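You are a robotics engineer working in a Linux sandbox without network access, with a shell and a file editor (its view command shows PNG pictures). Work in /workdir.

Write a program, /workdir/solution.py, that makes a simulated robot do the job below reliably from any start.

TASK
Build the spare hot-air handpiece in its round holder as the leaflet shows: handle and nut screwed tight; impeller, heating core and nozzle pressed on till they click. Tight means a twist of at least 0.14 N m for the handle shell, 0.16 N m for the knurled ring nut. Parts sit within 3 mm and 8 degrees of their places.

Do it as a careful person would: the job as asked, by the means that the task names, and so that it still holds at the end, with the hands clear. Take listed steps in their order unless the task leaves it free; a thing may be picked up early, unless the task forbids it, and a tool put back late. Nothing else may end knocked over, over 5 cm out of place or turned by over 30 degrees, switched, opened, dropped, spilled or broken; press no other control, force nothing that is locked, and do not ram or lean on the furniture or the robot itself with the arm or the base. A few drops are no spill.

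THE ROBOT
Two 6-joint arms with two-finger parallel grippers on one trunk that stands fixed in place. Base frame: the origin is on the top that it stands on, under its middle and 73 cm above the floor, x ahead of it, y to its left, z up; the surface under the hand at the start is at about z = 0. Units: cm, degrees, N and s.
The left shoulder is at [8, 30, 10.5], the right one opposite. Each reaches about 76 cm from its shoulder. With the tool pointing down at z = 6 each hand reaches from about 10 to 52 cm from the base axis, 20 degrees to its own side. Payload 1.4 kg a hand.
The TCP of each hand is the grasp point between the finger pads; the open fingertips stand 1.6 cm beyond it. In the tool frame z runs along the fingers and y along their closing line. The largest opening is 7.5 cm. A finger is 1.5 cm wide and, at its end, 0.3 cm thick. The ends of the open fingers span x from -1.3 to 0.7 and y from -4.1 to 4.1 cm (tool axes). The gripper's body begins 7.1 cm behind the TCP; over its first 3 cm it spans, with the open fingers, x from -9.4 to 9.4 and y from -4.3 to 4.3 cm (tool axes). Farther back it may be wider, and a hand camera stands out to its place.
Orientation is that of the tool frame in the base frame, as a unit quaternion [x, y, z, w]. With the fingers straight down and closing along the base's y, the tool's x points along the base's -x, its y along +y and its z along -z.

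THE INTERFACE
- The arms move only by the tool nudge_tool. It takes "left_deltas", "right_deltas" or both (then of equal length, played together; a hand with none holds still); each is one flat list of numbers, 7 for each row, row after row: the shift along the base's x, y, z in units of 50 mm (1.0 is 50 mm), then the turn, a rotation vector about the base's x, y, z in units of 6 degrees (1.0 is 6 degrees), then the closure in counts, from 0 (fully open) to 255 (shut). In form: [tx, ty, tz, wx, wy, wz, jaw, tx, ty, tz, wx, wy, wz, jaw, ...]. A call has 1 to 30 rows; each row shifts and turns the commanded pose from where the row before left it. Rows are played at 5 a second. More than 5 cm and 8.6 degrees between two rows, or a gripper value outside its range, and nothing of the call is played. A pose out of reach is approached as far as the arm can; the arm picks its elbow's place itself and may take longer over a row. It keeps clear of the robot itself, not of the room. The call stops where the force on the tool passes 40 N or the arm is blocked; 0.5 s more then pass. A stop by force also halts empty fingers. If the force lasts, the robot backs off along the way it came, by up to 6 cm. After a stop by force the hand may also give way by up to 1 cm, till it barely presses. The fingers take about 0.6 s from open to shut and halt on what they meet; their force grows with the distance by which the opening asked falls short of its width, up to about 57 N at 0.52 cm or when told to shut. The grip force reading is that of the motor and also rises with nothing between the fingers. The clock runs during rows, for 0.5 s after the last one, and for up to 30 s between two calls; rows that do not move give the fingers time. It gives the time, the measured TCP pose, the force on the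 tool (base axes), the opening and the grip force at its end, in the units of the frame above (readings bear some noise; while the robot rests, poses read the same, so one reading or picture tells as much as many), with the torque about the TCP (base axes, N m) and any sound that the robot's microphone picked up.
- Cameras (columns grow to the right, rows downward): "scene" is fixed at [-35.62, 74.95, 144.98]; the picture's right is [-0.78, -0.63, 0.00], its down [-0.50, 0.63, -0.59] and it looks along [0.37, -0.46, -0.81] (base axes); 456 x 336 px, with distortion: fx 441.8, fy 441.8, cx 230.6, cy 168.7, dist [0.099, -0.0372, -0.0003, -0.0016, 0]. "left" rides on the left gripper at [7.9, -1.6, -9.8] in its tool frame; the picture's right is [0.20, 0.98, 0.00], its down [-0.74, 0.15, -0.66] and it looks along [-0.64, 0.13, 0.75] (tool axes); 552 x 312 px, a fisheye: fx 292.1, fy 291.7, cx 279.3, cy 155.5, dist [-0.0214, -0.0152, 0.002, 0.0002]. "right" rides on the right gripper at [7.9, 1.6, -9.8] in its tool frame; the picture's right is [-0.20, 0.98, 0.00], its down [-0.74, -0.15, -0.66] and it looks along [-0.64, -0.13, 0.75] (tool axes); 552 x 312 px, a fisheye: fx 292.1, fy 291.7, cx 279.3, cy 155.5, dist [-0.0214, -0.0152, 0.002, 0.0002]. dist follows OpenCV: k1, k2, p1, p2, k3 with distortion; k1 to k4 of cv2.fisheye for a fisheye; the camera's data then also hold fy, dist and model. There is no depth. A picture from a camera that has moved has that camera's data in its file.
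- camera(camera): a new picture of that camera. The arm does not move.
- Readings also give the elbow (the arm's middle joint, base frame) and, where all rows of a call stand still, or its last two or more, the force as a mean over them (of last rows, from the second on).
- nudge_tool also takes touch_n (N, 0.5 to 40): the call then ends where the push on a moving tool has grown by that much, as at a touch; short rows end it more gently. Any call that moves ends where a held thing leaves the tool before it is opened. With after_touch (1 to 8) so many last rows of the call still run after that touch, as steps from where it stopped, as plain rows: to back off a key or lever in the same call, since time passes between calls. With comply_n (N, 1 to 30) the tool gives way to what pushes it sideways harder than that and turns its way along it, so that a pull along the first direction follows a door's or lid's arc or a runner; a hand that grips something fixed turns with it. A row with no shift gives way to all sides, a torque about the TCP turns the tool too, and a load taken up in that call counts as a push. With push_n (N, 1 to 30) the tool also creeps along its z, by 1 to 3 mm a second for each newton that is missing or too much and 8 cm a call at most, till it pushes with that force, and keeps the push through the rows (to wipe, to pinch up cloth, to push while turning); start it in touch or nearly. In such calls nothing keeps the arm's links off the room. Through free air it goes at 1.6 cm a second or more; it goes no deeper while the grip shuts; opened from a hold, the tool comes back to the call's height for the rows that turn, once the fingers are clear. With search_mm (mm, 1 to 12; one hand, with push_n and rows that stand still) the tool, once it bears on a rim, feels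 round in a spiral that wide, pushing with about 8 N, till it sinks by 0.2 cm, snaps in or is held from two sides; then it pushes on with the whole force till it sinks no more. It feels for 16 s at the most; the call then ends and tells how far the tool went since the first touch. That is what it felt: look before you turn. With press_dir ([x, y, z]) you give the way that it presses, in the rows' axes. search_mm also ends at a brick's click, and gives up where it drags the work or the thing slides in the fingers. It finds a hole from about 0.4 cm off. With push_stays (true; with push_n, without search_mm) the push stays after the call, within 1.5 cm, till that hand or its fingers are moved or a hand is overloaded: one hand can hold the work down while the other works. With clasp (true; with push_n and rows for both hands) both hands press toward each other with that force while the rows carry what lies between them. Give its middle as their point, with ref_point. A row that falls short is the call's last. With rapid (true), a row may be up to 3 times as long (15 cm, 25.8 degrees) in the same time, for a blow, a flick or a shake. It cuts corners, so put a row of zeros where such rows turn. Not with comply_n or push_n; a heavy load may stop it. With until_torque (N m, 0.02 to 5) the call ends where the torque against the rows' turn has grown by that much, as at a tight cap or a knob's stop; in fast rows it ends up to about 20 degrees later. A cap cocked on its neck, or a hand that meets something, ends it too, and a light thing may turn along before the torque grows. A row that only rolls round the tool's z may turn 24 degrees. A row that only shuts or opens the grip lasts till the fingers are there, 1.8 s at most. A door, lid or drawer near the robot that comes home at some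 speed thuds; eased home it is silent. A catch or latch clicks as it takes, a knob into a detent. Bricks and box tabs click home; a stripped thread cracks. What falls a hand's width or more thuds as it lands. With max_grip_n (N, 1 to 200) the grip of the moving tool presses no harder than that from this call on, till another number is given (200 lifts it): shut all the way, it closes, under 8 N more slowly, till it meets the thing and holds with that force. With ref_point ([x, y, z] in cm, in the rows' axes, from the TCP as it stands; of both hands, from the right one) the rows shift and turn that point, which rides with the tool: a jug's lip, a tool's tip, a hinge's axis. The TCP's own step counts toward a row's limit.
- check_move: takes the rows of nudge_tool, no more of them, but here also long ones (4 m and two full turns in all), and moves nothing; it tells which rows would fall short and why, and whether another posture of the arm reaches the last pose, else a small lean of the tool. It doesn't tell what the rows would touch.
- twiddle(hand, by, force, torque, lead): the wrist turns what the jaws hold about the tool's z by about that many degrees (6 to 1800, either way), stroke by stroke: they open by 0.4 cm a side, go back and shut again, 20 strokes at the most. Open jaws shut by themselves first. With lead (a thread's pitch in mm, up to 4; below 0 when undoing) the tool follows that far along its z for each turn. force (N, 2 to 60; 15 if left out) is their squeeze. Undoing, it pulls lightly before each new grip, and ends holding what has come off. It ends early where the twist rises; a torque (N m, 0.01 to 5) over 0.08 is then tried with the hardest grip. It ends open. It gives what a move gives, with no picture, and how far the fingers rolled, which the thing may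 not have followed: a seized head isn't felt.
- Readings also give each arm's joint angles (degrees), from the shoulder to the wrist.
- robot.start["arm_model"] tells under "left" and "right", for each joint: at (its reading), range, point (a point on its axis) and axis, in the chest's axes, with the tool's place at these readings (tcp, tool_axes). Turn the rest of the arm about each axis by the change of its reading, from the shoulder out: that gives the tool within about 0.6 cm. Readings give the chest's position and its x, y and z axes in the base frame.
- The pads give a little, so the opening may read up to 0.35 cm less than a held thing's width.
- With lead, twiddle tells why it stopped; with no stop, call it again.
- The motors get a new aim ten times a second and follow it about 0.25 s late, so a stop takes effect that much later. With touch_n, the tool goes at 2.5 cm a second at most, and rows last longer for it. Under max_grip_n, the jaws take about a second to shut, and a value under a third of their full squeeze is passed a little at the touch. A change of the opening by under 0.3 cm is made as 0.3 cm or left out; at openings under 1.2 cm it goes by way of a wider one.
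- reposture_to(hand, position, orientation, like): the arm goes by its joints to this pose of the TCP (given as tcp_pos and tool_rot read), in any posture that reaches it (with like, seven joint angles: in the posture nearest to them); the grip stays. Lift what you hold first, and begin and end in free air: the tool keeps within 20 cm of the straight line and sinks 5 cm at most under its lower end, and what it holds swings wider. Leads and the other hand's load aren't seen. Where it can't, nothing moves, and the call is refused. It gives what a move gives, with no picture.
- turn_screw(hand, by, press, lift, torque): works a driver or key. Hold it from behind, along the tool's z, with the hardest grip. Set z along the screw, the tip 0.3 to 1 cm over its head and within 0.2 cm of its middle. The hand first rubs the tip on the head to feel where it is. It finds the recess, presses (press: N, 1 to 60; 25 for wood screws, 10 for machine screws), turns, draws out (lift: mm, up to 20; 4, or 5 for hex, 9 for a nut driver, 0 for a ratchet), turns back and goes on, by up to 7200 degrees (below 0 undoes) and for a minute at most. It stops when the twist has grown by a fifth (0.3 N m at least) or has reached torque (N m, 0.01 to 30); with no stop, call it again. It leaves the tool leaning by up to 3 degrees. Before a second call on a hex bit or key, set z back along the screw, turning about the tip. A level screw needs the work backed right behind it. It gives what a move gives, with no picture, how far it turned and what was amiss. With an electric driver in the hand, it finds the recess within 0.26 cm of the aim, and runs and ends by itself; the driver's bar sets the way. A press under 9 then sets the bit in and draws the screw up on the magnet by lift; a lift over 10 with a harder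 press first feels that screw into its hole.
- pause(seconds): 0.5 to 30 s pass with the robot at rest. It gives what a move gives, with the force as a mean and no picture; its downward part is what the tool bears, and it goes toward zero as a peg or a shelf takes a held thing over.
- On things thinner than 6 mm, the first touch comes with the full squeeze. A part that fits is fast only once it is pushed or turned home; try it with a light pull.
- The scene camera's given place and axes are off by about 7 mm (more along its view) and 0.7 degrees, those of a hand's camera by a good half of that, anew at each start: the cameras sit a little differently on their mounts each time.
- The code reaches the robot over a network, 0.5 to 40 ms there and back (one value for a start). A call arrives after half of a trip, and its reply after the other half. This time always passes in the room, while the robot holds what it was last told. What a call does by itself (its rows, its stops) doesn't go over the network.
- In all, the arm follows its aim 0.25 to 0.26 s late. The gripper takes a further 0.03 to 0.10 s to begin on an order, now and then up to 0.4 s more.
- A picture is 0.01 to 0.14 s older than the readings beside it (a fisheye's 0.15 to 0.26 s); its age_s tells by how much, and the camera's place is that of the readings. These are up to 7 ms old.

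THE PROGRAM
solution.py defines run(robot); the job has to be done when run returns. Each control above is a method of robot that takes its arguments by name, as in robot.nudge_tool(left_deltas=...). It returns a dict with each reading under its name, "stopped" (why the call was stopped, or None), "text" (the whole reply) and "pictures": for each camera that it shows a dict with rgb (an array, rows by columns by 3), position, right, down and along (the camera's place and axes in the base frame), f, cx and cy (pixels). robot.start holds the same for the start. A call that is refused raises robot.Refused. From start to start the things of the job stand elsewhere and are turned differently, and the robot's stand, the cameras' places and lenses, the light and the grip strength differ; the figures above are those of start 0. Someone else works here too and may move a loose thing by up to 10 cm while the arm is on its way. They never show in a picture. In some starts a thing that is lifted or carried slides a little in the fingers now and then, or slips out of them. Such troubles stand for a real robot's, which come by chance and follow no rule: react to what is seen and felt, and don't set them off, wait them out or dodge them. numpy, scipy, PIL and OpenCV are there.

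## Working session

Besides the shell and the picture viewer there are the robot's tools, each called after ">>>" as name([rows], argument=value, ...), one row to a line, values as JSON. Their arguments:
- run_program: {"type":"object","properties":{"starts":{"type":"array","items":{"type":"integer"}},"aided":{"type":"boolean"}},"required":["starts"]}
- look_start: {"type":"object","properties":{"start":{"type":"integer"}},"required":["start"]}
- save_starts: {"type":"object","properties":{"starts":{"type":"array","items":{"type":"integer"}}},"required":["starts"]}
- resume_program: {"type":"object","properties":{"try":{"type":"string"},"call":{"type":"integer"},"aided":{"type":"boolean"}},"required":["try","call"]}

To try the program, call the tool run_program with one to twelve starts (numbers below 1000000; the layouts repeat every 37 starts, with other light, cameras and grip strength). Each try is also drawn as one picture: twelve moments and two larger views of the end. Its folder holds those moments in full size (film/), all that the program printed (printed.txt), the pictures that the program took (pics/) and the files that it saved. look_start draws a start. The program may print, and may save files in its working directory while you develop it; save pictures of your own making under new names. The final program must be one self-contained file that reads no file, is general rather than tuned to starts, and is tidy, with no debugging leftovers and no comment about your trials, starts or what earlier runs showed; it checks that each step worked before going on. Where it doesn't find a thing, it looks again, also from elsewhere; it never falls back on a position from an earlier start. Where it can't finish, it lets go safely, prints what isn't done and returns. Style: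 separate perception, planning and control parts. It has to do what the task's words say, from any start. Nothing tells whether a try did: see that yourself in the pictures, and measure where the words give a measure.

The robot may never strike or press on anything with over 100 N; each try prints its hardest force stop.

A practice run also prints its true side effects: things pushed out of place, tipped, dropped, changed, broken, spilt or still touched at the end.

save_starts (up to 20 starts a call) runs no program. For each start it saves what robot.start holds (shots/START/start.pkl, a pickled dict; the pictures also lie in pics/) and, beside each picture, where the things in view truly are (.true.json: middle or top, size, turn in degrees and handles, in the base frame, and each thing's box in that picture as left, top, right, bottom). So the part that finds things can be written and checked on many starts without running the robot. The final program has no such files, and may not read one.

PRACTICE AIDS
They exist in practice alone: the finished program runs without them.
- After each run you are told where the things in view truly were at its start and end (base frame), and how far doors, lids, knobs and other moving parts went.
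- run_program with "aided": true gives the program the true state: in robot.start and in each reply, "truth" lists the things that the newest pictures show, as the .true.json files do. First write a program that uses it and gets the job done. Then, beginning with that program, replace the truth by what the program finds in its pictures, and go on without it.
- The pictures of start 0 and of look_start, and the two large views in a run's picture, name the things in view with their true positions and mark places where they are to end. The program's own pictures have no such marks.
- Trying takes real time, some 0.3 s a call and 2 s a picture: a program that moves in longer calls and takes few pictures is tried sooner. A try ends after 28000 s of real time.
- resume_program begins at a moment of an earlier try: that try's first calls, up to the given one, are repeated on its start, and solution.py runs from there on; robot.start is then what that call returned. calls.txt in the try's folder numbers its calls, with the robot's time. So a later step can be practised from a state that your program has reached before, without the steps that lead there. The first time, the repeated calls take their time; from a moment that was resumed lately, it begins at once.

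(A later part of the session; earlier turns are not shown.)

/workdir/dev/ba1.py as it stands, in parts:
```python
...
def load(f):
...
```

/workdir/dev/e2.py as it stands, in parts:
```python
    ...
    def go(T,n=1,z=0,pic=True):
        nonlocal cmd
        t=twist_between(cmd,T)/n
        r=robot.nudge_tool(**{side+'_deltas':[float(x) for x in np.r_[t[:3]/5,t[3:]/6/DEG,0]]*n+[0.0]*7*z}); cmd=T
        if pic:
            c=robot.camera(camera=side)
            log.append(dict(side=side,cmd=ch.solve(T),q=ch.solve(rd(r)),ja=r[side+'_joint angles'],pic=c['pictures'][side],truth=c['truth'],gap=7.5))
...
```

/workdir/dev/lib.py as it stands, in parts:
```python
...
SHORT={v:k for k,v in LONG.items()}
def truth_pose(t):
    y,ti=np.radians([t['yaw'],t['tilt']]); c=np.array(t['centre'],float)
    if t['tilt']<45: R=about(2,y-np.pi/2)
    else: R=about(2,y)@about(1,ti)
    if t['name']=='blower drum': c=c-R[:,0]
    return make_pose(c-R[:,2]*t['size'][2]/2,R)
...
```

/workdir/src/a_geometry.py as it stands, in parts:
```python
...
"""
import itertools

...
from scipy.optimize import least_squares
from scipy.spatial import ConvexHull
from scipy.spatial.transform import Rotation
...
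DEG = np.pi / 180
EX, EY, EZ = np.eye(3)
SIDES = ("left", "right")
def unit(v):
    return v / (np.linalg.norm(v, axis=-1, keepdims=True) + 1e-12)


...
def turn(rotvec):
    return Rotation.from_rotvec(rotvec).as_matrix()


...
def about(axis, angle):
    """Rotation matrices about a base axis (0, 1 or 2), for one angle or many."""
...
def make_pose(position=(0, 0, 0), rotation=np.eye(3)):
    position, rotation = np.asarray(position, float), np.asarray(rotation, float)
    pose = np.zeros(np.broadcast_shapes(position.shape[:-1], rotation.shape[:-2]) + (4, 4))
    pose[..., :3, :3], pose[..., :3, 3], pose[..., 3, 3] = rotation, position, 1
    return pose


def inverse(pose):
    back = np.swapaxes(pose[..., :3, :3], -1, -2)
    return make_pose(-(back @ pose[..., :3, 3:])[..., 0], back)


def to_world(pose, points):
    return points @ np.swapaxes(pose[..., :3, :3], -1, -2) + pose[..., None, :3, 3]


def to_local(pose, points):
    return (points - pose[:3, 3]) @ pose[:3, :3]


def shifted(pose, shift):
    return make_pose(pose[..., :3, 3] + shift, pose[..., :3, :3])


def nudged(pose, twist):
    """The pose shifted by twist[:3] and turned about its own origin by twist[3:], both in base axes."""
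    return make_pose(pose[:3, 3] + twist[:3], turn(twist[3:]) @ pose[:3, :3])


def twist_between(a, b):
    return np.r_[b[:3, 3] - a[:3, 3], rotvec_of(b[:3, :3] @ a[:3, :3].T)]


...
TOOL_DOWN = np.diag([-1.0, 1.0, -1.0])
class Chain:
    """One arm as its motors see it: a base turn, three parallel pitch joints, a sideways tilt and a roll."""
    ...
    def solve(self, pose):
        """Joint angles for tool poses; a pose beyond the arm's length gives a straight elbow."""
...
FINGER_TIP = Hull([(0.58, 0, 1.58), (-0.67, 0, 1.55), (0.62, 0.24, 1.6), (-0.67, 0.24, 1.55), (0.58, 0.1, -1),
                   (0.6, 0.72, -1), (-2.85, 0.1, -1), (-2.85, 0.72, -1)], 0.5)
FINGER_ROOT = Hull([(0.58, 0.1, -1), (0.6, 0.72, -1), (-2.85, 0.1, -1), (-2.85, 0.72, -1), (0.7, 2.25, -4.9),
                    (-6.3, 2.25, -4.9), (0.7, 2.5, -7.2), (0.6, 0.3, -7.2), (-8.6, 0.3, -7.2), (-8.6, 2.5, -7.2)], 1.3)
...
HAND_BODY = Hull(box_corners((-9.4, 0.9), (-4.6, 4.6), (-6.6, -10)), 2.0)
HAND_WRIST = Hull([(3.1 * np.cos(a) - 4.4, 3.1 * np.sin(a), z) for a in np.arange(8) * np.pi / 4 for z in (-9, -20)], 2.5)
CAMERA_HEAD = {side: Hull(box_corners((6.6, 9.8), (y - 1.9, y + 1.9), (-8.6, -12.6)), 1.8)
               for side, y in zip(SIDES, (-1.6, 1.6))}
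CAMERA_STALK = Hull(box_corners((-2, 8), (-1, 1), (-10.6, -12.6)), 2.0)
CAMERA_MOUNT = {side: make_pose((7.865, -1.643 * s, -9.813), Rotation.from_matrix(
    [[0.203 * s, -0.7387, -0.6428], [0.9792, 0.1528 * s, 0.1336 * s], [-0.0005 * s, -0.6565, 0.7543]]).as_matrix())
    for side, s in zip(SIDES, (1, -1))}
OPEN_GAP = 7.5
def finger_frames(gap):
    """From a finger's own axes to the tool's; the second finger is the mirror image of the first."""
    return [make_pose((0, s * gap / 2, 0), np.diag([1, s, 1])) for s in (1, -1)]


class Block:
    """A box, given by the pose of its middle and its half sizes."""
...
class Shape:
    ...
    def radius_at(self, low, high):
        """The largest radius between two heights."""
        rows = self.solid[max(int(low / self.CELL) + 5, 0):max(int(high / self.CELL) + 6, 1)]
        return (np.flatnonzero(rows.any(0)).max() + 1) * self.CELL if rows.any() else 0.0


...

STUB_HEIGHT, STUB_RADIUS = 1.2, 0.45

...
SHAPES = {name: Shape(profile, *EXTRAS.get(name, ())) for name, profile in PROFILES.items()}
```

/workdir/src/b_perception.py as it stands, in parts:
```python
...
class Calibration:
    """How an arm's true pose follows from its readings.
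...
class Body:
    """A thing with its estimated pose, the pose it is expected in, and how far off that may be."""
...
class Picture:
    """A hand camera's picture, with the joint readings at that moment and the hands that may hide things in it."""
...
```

View /workdir/view/a.png

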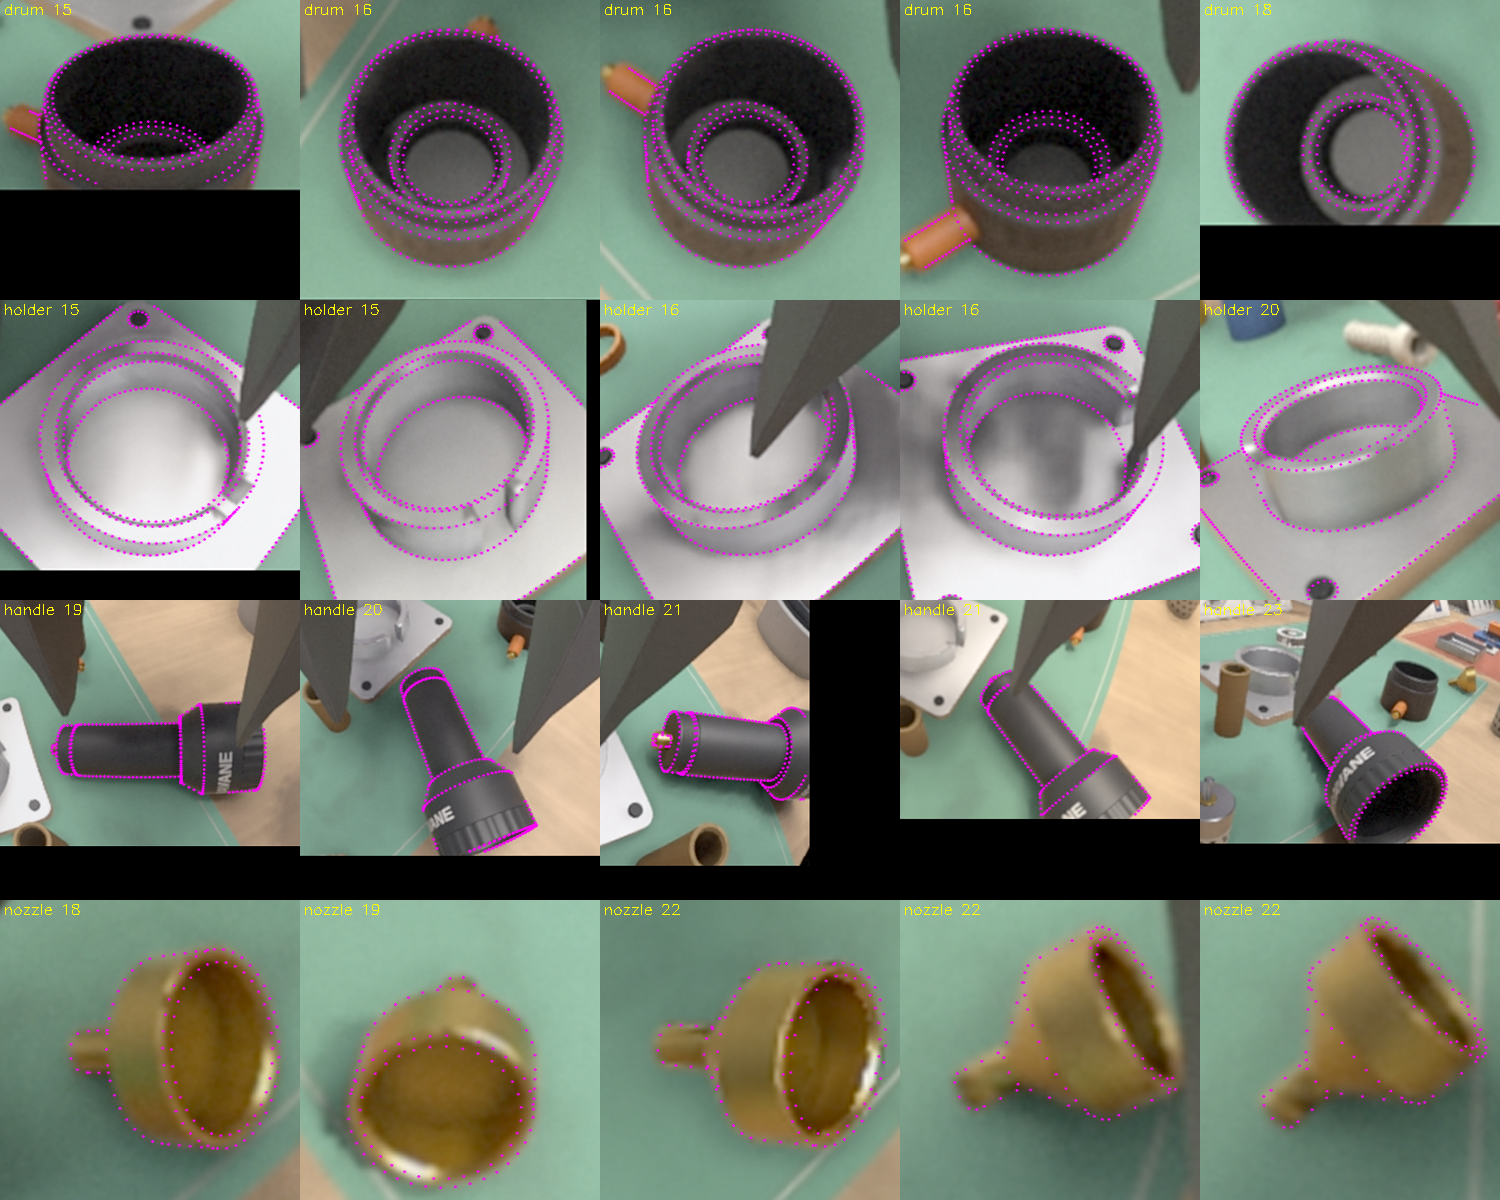

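```bash
cd /workdir; sed -i 's/STUB_HEIGHT, STUB_RADIUS = 1.2, 0.45/STUB_HEIGHT, STUB_RADIUS = 1.2, 0.52/' src/a_geometry.py
sed -i 's/^import itertools$/import functools\nimport itertools\nfrom collections import namedtuple/; s/^from scipy.spatial import ConvexHull/from scipy.sparse.csgraph import dijkstra\nfrom scipy.spatial import ConvexHull/' src/a_geometry.py
cat > src/d_planning.py <<'EOF'


# ======================================================================================================================
# Planning: the leaflet's steps, grips, viewpoints and routes
# ======================================================================================================================

# seat: the height of the part's foot when it is home; mouth: the height at which it begins to slide on or into its guide.
Step = namedtuple("Step", "name guide mouth seat finish")
STEPS = [
    Step("drum", "holder", 2.8, 0.8, "rest"),
    Step("motor", "drum", 2.4, 1.4, "rest"),
    Step("damper", "motor", 5.4, 2.4, "rest"),
    Step("impeller", "motor", 6.6, 5.5, "click"),
    Step("handle", "drum", 4.8, 3.95, "screw"),
    Step("sleeve", "handle", 16.15, 8.6, "rest"),
    Step("trim", "handle", 16.15, 13.6, "rest"),
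    Step("core", "handle", 17.05, 16.15, "click"),
    Step("mica", "core", 22.55, 17.15, "rest"),
    Step("barrel", "mica", 22.15, 16.15, "rest"),
    Step("insulator", "barrel", 23.55, 16.35, "rest"),
    Step("nut", "barrel", 23.55, 14.95, "screw"),
    Step("guard", "barrel", 23.55, 17.65, "rest"),
    Step("nozzle", "barrel", 23.55, 22.35, "click"),
]
# The stretch of each part's height where the pads may take it.
WALLS = {"drum": (0, 3.15), "motor": (0, 3.95), "damper": (0, 2.8), "impeller": (0, 1.4), "handle": (4.8, 12.1),
         "sleeve": (0, 5), "trim": (0, 1.2), "core": (1.1, 6.3), "mica": (0, 5), "barrel": (0.3, 7.4),
         "insulator": (0, 0.8), "nut": (0, 2.45), "guard": (0, 3.2), "nozzle": (0, 1.35)}
SPINS = make_pose(rotation=about(2, np.arange(24) * 15 * DEG))
JOINT_ROOM, FINGER_ROOM, BACK_OFF, HOVER = 4 * DEG, 0.8, 5.0, 1.0

Transfer = namedtuple("Transfer", "cost side grip goal early")


def width_of(name):
    return 2 * SHAPES[name].radius_at(np.mean(WALLS[name]) - 0.1, np.mean(WALLS[name]) + 0.1)


def open_gap(name, room=FINGER_ROOM):
    return min(width_of(name) + 2 * room, OPEN_GAP)


class World:
    """All that the arms must keep clear of: the bench, the fixtures, the loose parts and what is built so far."""

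    def __init__(self):
        self.loose, self.built, self.fixtures = {}, {}, []

    @property
    def bodies(self):
        return list(self.built.values()) + list(self.loose.values())

    @property
    def top(self):
        return max(body.at(body.shape.height)[2] for body in self.built.values())

    def distance(self, points, without=(), extra=()):
        flat = points.reshape(-1, 3)
        distance = flat[:, 2] - 0.05
        x, y, z = flat.T.copy()
        for body in [b for b in self.bodies if b.name not in without] + list(extra):
            middle, reach = body.middle, body.shape.reach + 3
            near = np.flatnonzero(np.abs(z - middle[2]) < reach)
            near = near[np.hypot(x[near] - middle[0], y[near] - middle[1]) < reach]
            distance[near] = np.minimum(distance[near], body.distance(flat[near]))
        for block in self.fixtures:
            distance = np.minimum(distance, block.distance(flat))
        return distance.reshape(points.shape[:-1])


@functools.lru_cache(None)
def hand_skin(side, gap):
    """Points on a hand in tool axes, and the least room that each of them needs."""
    pieces = [(to_world(frame, hull.skin), need) for frame in finger_frames(gap)
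              for hull, need in ((FINGER_TIP, 0.12), (FINGER_ROOT, 0.3))]
    pieces += [(hull.skin, 0.7) for hull in (HAND_BODY, HAND_WRIST, CAMERA_STALK, CAMERA_HEAD[side])]
    return np.vstack([p for p, _ in pieces]), np.concatenate([np.full(len(p), need) for p, need in pieces])


def link_spheres(frames):
    """The middles of spheres (of LINK_RADIUS) along the upper arm, the forearm and the wrist."""
    joints = frames[..., 1:5, :3, 3]
    share = np.linspace(0, 1, 6)[1:, None]
    return np.concatenate([joints[..., i:i + 1, :] * (1 - share) + joints[..., i + 1:i + 2, :] * share for i in range(3)], -2)


def hand_spheres(tools, side):
    y = CAMERA_MOUNT[side][1, 3]
    return to_world(tools, np.array([(-4.4, 0, -18), (-4.4, 0, -13), (8, y, -10.6), (3, 0, -11), (-1, 0, 0)] + [
        (x, s * y, z) for x, y, z in ((-1.5, 2.8, -8), (-7, 2.8, -8), (-2, 3, -3.5), (0, 2, 0)) for s in (1, -1)]))


def arm_spheres(calibration, q):
    frames = calibration.frames(q)
    return np.concatenate([link_spheres(frames), hand_spheres(frames[..., 6, :, :], calibration.side)], -2)


LINK_RADIUS = 3.6


def arms_apart(spheres, other):
    """The room between an arm (many postures) and the spheres of the other arm."""
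    squares = (spheres ** 2).sum(-1)[..., None] + (other ** 2).sum(-1) - 2 * spheres @ other.T
    return np.sqrt(np.maximum(squares.min((-1, -2)), 0)) - 2 * LINK_RADIUS


def posture_cost(calibration, tools):
    """What it costs to hold these tool poses: infinite out of reach, little with all joints far from their ends."""
    q = calibration.solve(tools)
    room = np.minimum(calibration.chain.room(q), 78 * DEG - np.abs(q[..., 4]))
    cost = (np.maximum(16 * DEG - room, 0) / (8 * DEG)) ** 2 + (q[..., 4] / (50 * DEG)) ** 2 + (q[..., 5] / (140 * DEG)) ** 2
    return np.where(room > JOINT_ROOM, cost, np.inf)


def crowding_cost(world, side, tools, gap, without=(), extra=()):
    """What it costs to have the hand at these poses: infinite in touch with something, nothing in the open."""
    points, needs = hand_skin(side, round(gap, 1))
    ratio = np.concatenate([(world.distance(to_world(batch, points), without, extra) / needs).min(-1)
                            for batch in np.array_split(tools, len(tools) // 500 + 1)])
    return np.where(ratio >= 1, np.maximum(3 - ratio, 0) ** 2 * 0.6, np.inf)


def backed_off(tools, distance):
    return shifted(tools, -distance * tools[..., :3, 2])


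def on_finger(points, margin):
    """Whether points (tool axes), seen along the closing line, lie within the fingers' outline grown by margin."""
    x, z = points[..., 0], points[..., 2]
    return (z < 1.56 + margin) & (x < 0.58 + margin) & (x > -0.67 - 0.855 * (1.55 - z) - 1.3 * margin)


@functools.lru_cache(None)
def grips_of(name):
    """Tool poses in the part's frame that pinch its wall, and their costs: less for a longer line of contact."""
    shape, (low, high) = SHAPES[name], WALLS[name]
    wall = np.arange(low + 0.025, high, 0.05)[:, None] * EZ
    wider = [(x * np.sqrt(r * r - width_of(name) ** 2 / 4), 0, h) for h in np.arange(0, shape.height, 0.1)
             for r in [shape.radius_at(h - 0.05, h + 0.05)] if r > width_of(name) / 2 + 0.15 for x in (-1, 0, 1)]
    heights = np.arange(low + 0.5, high + 0.45, 0.25 if high - low < 2 else 0.5 if high - low < 4.5 else 0.9)
    grips, costs = [], []
    for pitch, height, depth in itertools.product(np.r_[-120:-40:15, -40:50:10, 50:121:10], heights, (1.1, 0.3)):
        grip = make_pose(height * EZ, about(1, -pitch * DEG) @ TOOL_DOWN) @ make_pose(-depth * EZ)
        lines = [to_local(grip, wall + error * EX) for error in (-0.2, 0.2)]
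        contact = 0.05 * min((on_finger(line, 0) & (line[:, 2] > -1)).sum() for line in lines)
        if contact >= 0.3 and not (wider and on_finger(to_local(grip, np.array(wider)), 0.3).any()):
            grips.append(grip)
            costs.append(3 * max(1.5 - contact, 0) ** 2 + 0.3 * abs(pitch) / 90)
    return np.array(grips), np.array(costs)


def add_crowding(cost, world, side, tools, gap, **bodies):
    """The cost of each pose that is still possible, with its crowding if that is worse than the crowding so far."""
    crowding = np.full(cost.shape, np.inf)
    possible = np.isfinite(cost)
    if possible.any():
        crowding[possible] = crowding_cost(world, side, tools[possible], gap, **bodies)
    return crowding


def path_cost(world, calibration, mask, stations, **bodies):
    """The cost of passing these (tool poses, opening) stations, for the entries of the mask; no opening: reach only."""
    cost, worst = np.full(mask.shape, np.inf), np.zeros(mask.shape)
    cost[mask] = np.max([posture_cost(calibration, tools[mask]) for tools, _ in stations], 0)
    for tools, gap in stations:
        if gap is not None:
            worst = np.maximum(worst, add_crowding(cost + worst, world, calibration.side, tools, gap, **bodies))
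    return cost + worst


def pick_costs(world, calibration, body, mask):
    """For each grip and each spin about the part's axis, the cost of taking the part from, or setting it on, the bench."""
    tools, gap = body.pose @ SPINS @ grips_of(body.name)[0][:, None], open_gap(body.name)
    mask = mask & (tools[..., 2, 2] < -0.5) & (np.abs(tools[..., 2, 1]) < 0.3)
    stations = [(tools, gap), (backed_off(tools, 2), gap), (backed_off(tools, BACK_OFF), gap), (shifted(tools, 4 * EZ), None)]
    return path_cost(world, calibration, mask, stations, without=[body.name], extra=[body]) + 6 * tools[..., 2, 1] ** 2


def seat_pose(world, step):
    holder = world.built["holder"]
    return shifted(holder.pose, step.seat * EZ)


def place_costs(world, calibration, step, mask):
    """For each grip and spin, the cost of putting the part on the stack, and how far above its seat it is let go."""
    seat, width = seat_pose(world, step), width_of(step.name)
    tools = seat @ SPINS @ grips_of(step.name)[0][:, None]
    above = shifted(tools, (world.top + HOVER - step.seat) * EZ)
    base = path_cost(world, calibration, mask, [(above, width), (shifted(above, 0.7 * EZ), None)], without=[step.name])
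    best, early = np.full(mask.shape, np.inf), np.zeros(mask.shape)
    for height in [h for h in (0, 0.3, 0.6, 1.0, 1.5) if h < 0.7 * (step.mouth - step.seat)][:1 if step.finish == "click" else 5]:
        low, gap = shifted(tools, height * EZ), open_gap(step.name, 0.45)
        stations = [(low, width), (low, gap), (backed_off(low, 2), gap), (backed_off(low, BACK_OFF), gap),
                    (shifted(low, (above - low)[..., :3, 3] / 2), width)]
        cost = 2.5 * height + np.maximum(base, path_cost(world, calibration, mask & np.isfinite(base) & (best > base + 2.5 * height),
                                                         stations, without=[step.name]))
        early, best = np.where(cost < best, height, early), np.minimum(cost, best)
    return best, early


def join(side, name, first, second, keyed, goal, early=None):
    """The cheapest transfer from tables of costs (grip by spin) for its two ends; a keyed part keeps its spin."""
    grips, costs = grips_of(name)
    total = costs[:, None, None] + first[:, :, None] + second[:, None, :]
    if keyed:
        total = np.where(np.eye(len(SPINS), dtype=bool), total, np.inf)
    grip, start, end = np.unravel_index(total.argmin(), total.shape)
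    return Transfer(total[grip, start, end], side, SPINS[start] @ grips[grip], goal @ SPINS[(end - start) % len(SPINS)],
                    0.0 if early is None else early[grip, end])


def plan_transfer(world, calibrations, step):
    """How to bring the step's part to the stack in one grip, if there is a way."""
    body, plans = world.loose[step.name], []
    for side, calibration in calibrations.items():
        picks = pick_costs(world, calibration, body, np.ones((len(grips_of(step.name)[0]), len(SPINS)), bool))
        mask = np.isfinite(picks) if step.name == "drum" else np.isfinite(picks).any(1)[:, None] & np.ones_like(picks, bool)
        if mask.any():
            places, early = place_costs(world, calibration, step, mask)
            plans.append(join(side, step.name, picks, places, step.name == "drum", seat_pose(world, step), early))
    return min(plans, key=lambda plan: plan.cost, default=Transfer(np.inf, *[None] * 4))


def viewpoints(calibration, target, distances, elevations):
    """Reachable tool poses whose camera has the target in the clear part of its picture, with their costs and eyes."""
    grid = np.array(list(itertools.product(np.arange(24) * 15, elevations, np.arange(18) * 20, (-22, 0, 22)))) * DEG
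    toward = about(2, grid[:, 0]) @ about(1, np.pi / 2 + grid[:, 1])
    rotation = toward @ about(2, grid[:, 2]) @ about(0, -9 * DEG) @ about(1, grid[:, 3])
    cameras = np.concatenate([make_pose(target - d * toward[:, :, 2], rotation) for d in distances])
    tools = cameras @ inverse(calibration.mount)
    cost = posture_cost(calibration, tools) + 0.2 * np.tile(grid[:, 3] != 0, len(distances))
    reachable = np.isfinite(cost)
    return tools[reachable], cost[reachable], cameras[reachable, :3, 3]


def room_for(world, calibration, q, gap, other, load=None):
    """The room round an arm in these postures: from the things, from the other arm's spheres, and round its load."""
    frames = calibration.frames(q)
    tools, links = frames[:, 6], link_spheres(frames)
    points = hand_skin(calibration.side, round(gap, 1))[0][::3]
    points = points if load is None else np.vstack([points, load])
    room = np.minimum(world.distance(to_world(tools, points)).min(1), world.distance(links[:, 2:]).min(1) - LINK_RADIUS + 1)
    return np.minimum(room, arms_apart(np.concatenate([links, hand_spheres(tools, calibration.side)], 1), other) - 1)


JOINT_LEVERS = np.array([40, 35, 30, 24, 20, 13.0])


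def between(a, b, spacing):
    count = int(np.linalg.norm((b - a) * JOINT_LEVERS) / spacing) + 1
    return a + (b - a) * np.linspace(0, 1, count + 1)[:, None]


def via_postures(calibration, start, goal, count, generator):
    """Postures that a route may pass: the two ends raised and drawn in, and blends of them at carrying height."""
    share = generator.choice([0.0, 1.0, 0.25, 0.5, 0.75], (count, 1), p=[0.26, 0.26, 0.16, 0.16, 0.16])
    tools = calibration.tool(start + share * (goal - start))
    outward = unit((tools[:, :3, 3] - calibration.chain.base) * (1, 1, 0))
    size = generator.uniform(0.15, 1, (count, 1))
    shift = size * (generator.uniform(-3, 22, (count, 1)) * EZ + generator.uniform(-22, 6, (count, 1)) * outward
                    + generator.normal(0, 4, (count, 1)) * np.cross(EZ, outward))
    lean = turn(size * generator.uniform(-0.2, 0.8, (count, 1)) * np.cross(outward, EZ))
    q = calibration.solve(make_pose(tools[:, :3, 3] + shift, lean @ tools[:, :3, :3]))
    return q[(calibration.chain.room(q) > JOINT_ROOM) & (np.abs(q[:, 4]) < 75 * DEG)]


def plan_route(room, calibration, start, goal):
    """Corners, in joint angles, of a free route; near its ends it may be as close to things as the ends are."""
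    ends = np.array([start, goal])
    end_room = np.minimum(room(ends) - 0.25, 2.0)

    def free(q, margin):
        away = np.linalg.norm((q[:, None] - ends) * JOINT_LEVERS, axis=2)
        return room(q) > np.minimum((end_room + 0.12 * away).min(1), margin)

    generator = np.random.default_rng(0)
    for count, margin in ((0, 2.5), (150, 2.5), (500, 1.5)):
        vias = via_postures(calibration, start, goal, count, generator) if count else ends[:0]
        nodes = np.vstack([ends, vias[free(vias, margin + 0.5)]]) if len(vias) else ends
        lengths = np.linalg.norm((nodes[:, None] - nodes) * JOINT_LEVERS, axis=2) + 4
        passed = set()
        for _ in range(400):
            before = dijkstra(lengths, indices=0, return_predecessors=True)[1]
            if before[1] < 0:
                break
            path = [1]
            while path[0] != 0:
                path.insert(0, before[path[0]])
            for a, b in zip(path, path[1:]):
                if (a, b) not in passed and not free(between(nodes[a], nodes[b], 1.5), margin).all():
                    lengths[a, b] = lengths[b, a] = 0
                    break
                passed.add((a, b))
            else:
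                return nodes[path]
    return None
EOF
cat > src/e_control.py <<'EOF'


# ======================================================================================================================
# Control: the arms, and the job done with them
# ======================================================================================================================

class Setback(Exception):
    """A move or a step did not turn out as planned."""


class Arm:
    """One arm: its newest readings, and moves that aim at true poses."""

    BACKLASH = np.array([0.12, 0, 0, 0.05, 0.04, 0]) * DEG

    def __init__(self, rig, side):
        self.rig, self.side = rig, side
        chain = Chain(rig.robot.start["arm_model"][side], np.array([0, 0, rig.robot.start["chest position"][2]]))
        self.chain, self.calibration = chain, Calibration(chain, side)
        self.motors, self.slack, self.jaw = None, np.zeros(6), 0.0
        self.held = self.grip = None

    def read(self, reply):
        rotation = Rotation.from_quat(reply[self.side + "_tool_rot"]).as_matrix()
        self.reading = make_pose(reply[self.side + "_tcp_pos"], rotation)
        self.passes(self.chain.solve(self.reading))
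        self.gap = reply[self.side + "_finger_gap"]
        self.force, self.torque = (np.array(reply[self.side + key]) for key in ("_contact_force", "_wrist_torque"))

    def passes(self, motors):
        """The joints trail their motors by the backlash, on the side that they came from."""
        if self.motors is not None:
            self.slack = np.clip(self.slack - (motors - self.motors), -self.BACKLASH, self.BACKLASH)
        self.motors = motors

    @property
    def q(self):
        return self.motors + self.slack

    @property
    def tool(self):
        return self.calibration.tool(self.q)

    def play(self, postures, rests=0, **options):
        """Plays one row for each posture, then so many rows at rest. The rows count from the present reading."""
        poses = [self.reading] + list(self.chain.tool(np.reshape(postures, (-1, 6))))
        twists = [twist_between(a, b) for a, b in zip(poses, poses[1:])] + [np.zeros(6)] * rests
        for first in range(0, len(twists), 30):
            rows = [float(x) for twist in twists[first:first + 30] for x in (*twist[:3] / 5, *twist[3:] / (6 * DEG), self.jaw)]
            for posture in postures[first:first + 30][:-1]:
                self.passes(posture)
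            reply = self.rig.call("nudge_tool", **{self.side + "_deltas": rows}, **options)
            if reply["stopped"]:
                break
        return reply

    def follow(self, corners, speed=1.0):
        """Moves through these postures in free air, starting and ending gently."""
        dense = np.vstack([between(a, b, 0.3) for a, b in zip([self.motors] + list(corners[1:-1]), corners[1:])])
        tools = self.chain.tool(dense)
        turns = np.linalg.norm(tools[1:, :3, :3] - tools[:-1, :3, :3], axis=(1, 2)) / np.sqrt(2)
        steps = np.maximum(np.linalg.norm(np.diff(tools[:, :3, 3], axis=0), axis=1) / 4.0, turns / (7.5 * DEG))
        length = np.r_[0, np.cumsum(steps + 1e-6)] / speed
        count = int(length[-1]) + 3
        pace = np.minimum(np.minimum(np.arange(count), np.arange(count)[::-1]) + 1, 3)
        stations = np.cumsum(pace) / pace.sum() * length[-1]
        reply = self.play(np.stack([np.interp(stations, length, joint) for joint in dense.T], 1))
        if reply["stopped"]:
            raise Setback(f"the {self.side} arm was stopped on its way: {reply['stopped']}")

    def slide(self, tool, step=1.5, **options):
        """Moves the tool straight to a true pose, by at most step a row."""
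        start = self.tool
        twist = twist_between(start, tool)
        count = int(max(np.linalg.norm(twist[:3]) / step, np.linalg.norm(twist[3:]) / (5 * DEG))) + 1
        poses = np.array([nudged(start, twist * (i + 1) / count) for i in range(count)])
        postures = self.calibration.solve(poses) - self.calibration.solve(start) + self.motors
        if self.chain.room(postures[-1]) < min(0.5 * DEG, self.chain.room(self.motors)):
            raise Setback(f"a pose is out of the {self.side} arm's reach")
        return self.play(postures, **options)

    def settle(self, tool, tolerance=0.1, point=np.zeros(3), tries=8):
        """Corrects the pose until a point (tool axes) is within the tolerance of its place; height counts half."""
        for _ in range(tries):
            now = self.tool
            miss = (to_world(tool, point) - to_world(now, point))[0] * (1, 1, 0.5)
            if np.linalg.norm(miss) < tolerance and np.linalg.norm(twist_between(now, tool)[3:]) < 0.5 * DEG + 4 * DEG * tolerance:
                return True
            if self.slide(tool)["stopped"]:
                break
        return False

    def open_to(self, gap):
        self.jaw = float(np.clip(255 * (1 - gap / OPEN_GAP), 0, 255))
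        return self.play([], rests=2)

    def shut(self, force):
        self.jaw = 255.0
        return self.play([], rests=4, max_grip_n=force)


class Rig:
    """The robot: its two arms, their cameras, and the calls that reach it."""

    def __init__(self, robot):
        self.robot = robot
        self.arms = {side: Arm(self, side) for side in SIDES}
        for arm in self.arms.values():
            arm.read(robot.start)
        self.calibrations = {side: arm.calibration for side, arm in self.arms.items()}

    def call(self, control, **arguments):
        reply = getattr(self.robot, control)(**arguments)
        for arm in self.arms.values():
            arm.read(reply)
        return reply

    def other(self, arm):
        return self.arms[SIDES[arm.side == SIDES[0]]]

    def picture(self, arm):
        other = self.other(arm)
        data = self.robot.camera(camera=arm.side)["pictures"][arm.side]
        return Picture(data, arm.calibration, arm.gap, arm.slack, (other.calibration, other.q, other.gap))
EOF
cat > dev/p1.py <<'EOF'
exec(open('/workdir/dev/lib.py').read())
import json,time,os
HY={}
def world_of(k):
    st=pickle.load(open(f'shots/{k}/start.pkl','rb')); T={}
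    for f in glob.glob(f'shots/{k}/pics/*.true.json'):
        for t in json.load(open(f))['things']: T[t['name']]=t
    W=World()
    for n,t in T.items():
        if n in SHORT: W.loose[SHORT[n]]=Body(SHORT[n],truth_pose(t))
    hy=T['scrap tray']['centre'][1]+40.5 if 'scrap tray' in T else T['leaflet']['centre'][1]+51 if 'leaflet' in T else None
    return st,W,T,hy
def add_fixtures(W,hy,xl=50.5):
    for x,y in ((xl,hy-2),(39.7,hy-51)):
        R=about(1,27*DEG); W.fixtures.append(Block(make_pose(np.array([x,y,0])+R@[5,0,15],R),(5,21,15)))
    W.fixtures.append(Block(make_pose((26.5,hy-40.5,0.9)),(4,5,.9)))
    for y in (30,-30): W.fixtures.append(Block(make_pose((6,y,4)),(4.5,4.5,4)))
    W.fixtures.append(Block(make_pose((-1,0,40)),(4,4,40)))
if __name__=='__main__':
  for k in map(int,sys.argv[1:]):
    st,W,T,hy=world_of(k)
    if hy is None: print(k,'?'); continue
    W.built['holder']=Body('holder',make_pose((33,hy,0),about(2,np.pi))); add_fixtures(W,hy)
    cal={s:Calibration(Chain(st['arm_model'][s],np.array([0,0,10.5])),s) for s in SIDES}
    out=[];t=time.time()
    for step in STEPS:
        if step.name in W.loose:
            p=plan_transfer(W,cal,step)
            if np.isfinite(p.cost):
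                z=p.grip[:3,2]; b=np.degrees(np.arctan2(np.hypot(z[0],z[1]),-z[2]))*-np.sign(p.grip[2,0])
                out.append('%s:%.1f%s b%.0f h%.1f%s'%(step.name[:3],p.cost,p.side[0],b,p.grip[2,3],' e%.1f'%p.early if p.early else ''))
            else: out.append(step.name.upper()+str(W.loose[step.name].middle[:2].round()))
            del W.loose[step.name]
        W.built[step.name]=Body(step.name,seat_pose(W,step))
    print(k,'hy %.0f t%.0f'%(hy,time.time()-t),' | '.join(out))
EOF
python3 dev/p1.py 1 0 2 3 4 5 2>&1 | tail -20
```

```text
1 hy 4 t36 dru:2.0l b10 h3.8 e0.3 | mot:2.5l b10 h4.6 | dam:4.0l b10 h3.1 e1.5 | imp:1.9r b20 h2.0 | han:1.6r b90 h9.8 | sle:0.6l b40 h4.9 | tri:3.3l b20 h2.0 | cor:1.1l b80 h2.7 | mic:0.4l b40 h4.9 | bar:0.5l b60 h6.4 | INSULATOR[35. -7.] | nut:1.1l b40 h2.3 | gua:1.1l b40 h2.8 | noz:0.9r b100 h0.3
0 hy -6 t34 dru:2.5r b20 h3.5 e0.6 | mot:2.5r b10 h4.6 | dam:4.2l b20 h3.0 e1.5 | imp:1.9l b20 h2.0 | han:3.7r b-60 h6.8 | sle:0.6r b40 h4.9 | tri:3.8l b40 h2.1 | cor:1.6r b90 h5.2 | mic:1.9r b40 h4.9 | bar:0.5l b60 h6.4 | INSULATOR[ 26. -14.] | nut:1.1r b40 h2.3 | gua:1.1r b40 h2.8 | noz:1.4r b90 h0.5
2 hy 24 t27 dru:2.2l b-0 h3.8 e0.3 | mot:2.5l b10 h4.6 | dam:4.0l b10 h3.1 e1.5 | imp:1.2l b10 h2.0 | han:1.9l b80 h10.9 | sle:0.6l b40 h4.9 | tri:3.2l b20 h2.0 | cor:1.3l b80 h2.7 | bar:1.7l b40 h6.4 | INSULATOR[20. 24.] | nut:1.2l b40 h2.3 | gua:1.3l b30 h2.5 | noz:2.9l b80 h0.7
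3 hy 14 t33 dru:1.9l b-0 h3.8 e0.3 | mot:2.5l b10 h4.6 | dam:4.0l b10 h3.1 e1.5 | imp:1.2l b10 h2.0 | HANDLE[18. 39.] | sle:0.7l b40 h4.9 | tri:4.0r b40 h2.1 | cor:1.4r b100 h3.2 | mic:0.4l b40 h4.9 | bar:0.5l b60 h6.4 | INSULATOR[36. -5.] | nut:2.5l b40 h2.8 | gua:1.5l b30 h2.5 | noz:3.0r b100 h0.3
4 hy 34 t30 dru:1.9l b-0 h3.8 e0.3 | mot:2.4l b-0 h4.3 e0.6 | dam:4.0l b10 h3.1 e1.5 | imp:1.4l b10 h2.0 | han:0.1l b20 h9.2 | sle:0.6l b40 h4.9 | tri:3.4l b20 h2.0 | cor:2.7l b80 h3.6 | mic:3.1l b30 h4.4 | bar:0.6l b50 h6.4 | INSULATOR[12.  4.] | nut:2.1l b40 h2.3 | gua:1.8l b30 h2.5 | noz:2.9l b90 h0.5
5 hy 4 t32 DRUM[58. 30.] | mot:2.5l b10 h4.6 | dam:4.0l b10 h3.1 e1.5 | imp:1.2l b10 h2.0 | han:0.9l b80 h9.0 | sle:0.6l b40 h4.9 | tri:3.3l b20 h2.0 | CORE[ 24. -19.] | mic:0.4l b40 h4.9 | bar:0.5l b60 h6.4 | INSULATOR[ 35. -16.] | nut:1.1l b40 h2.3 | gua:1.1r b40 h2.8 | NOZZLE[ 35. -24.]
```

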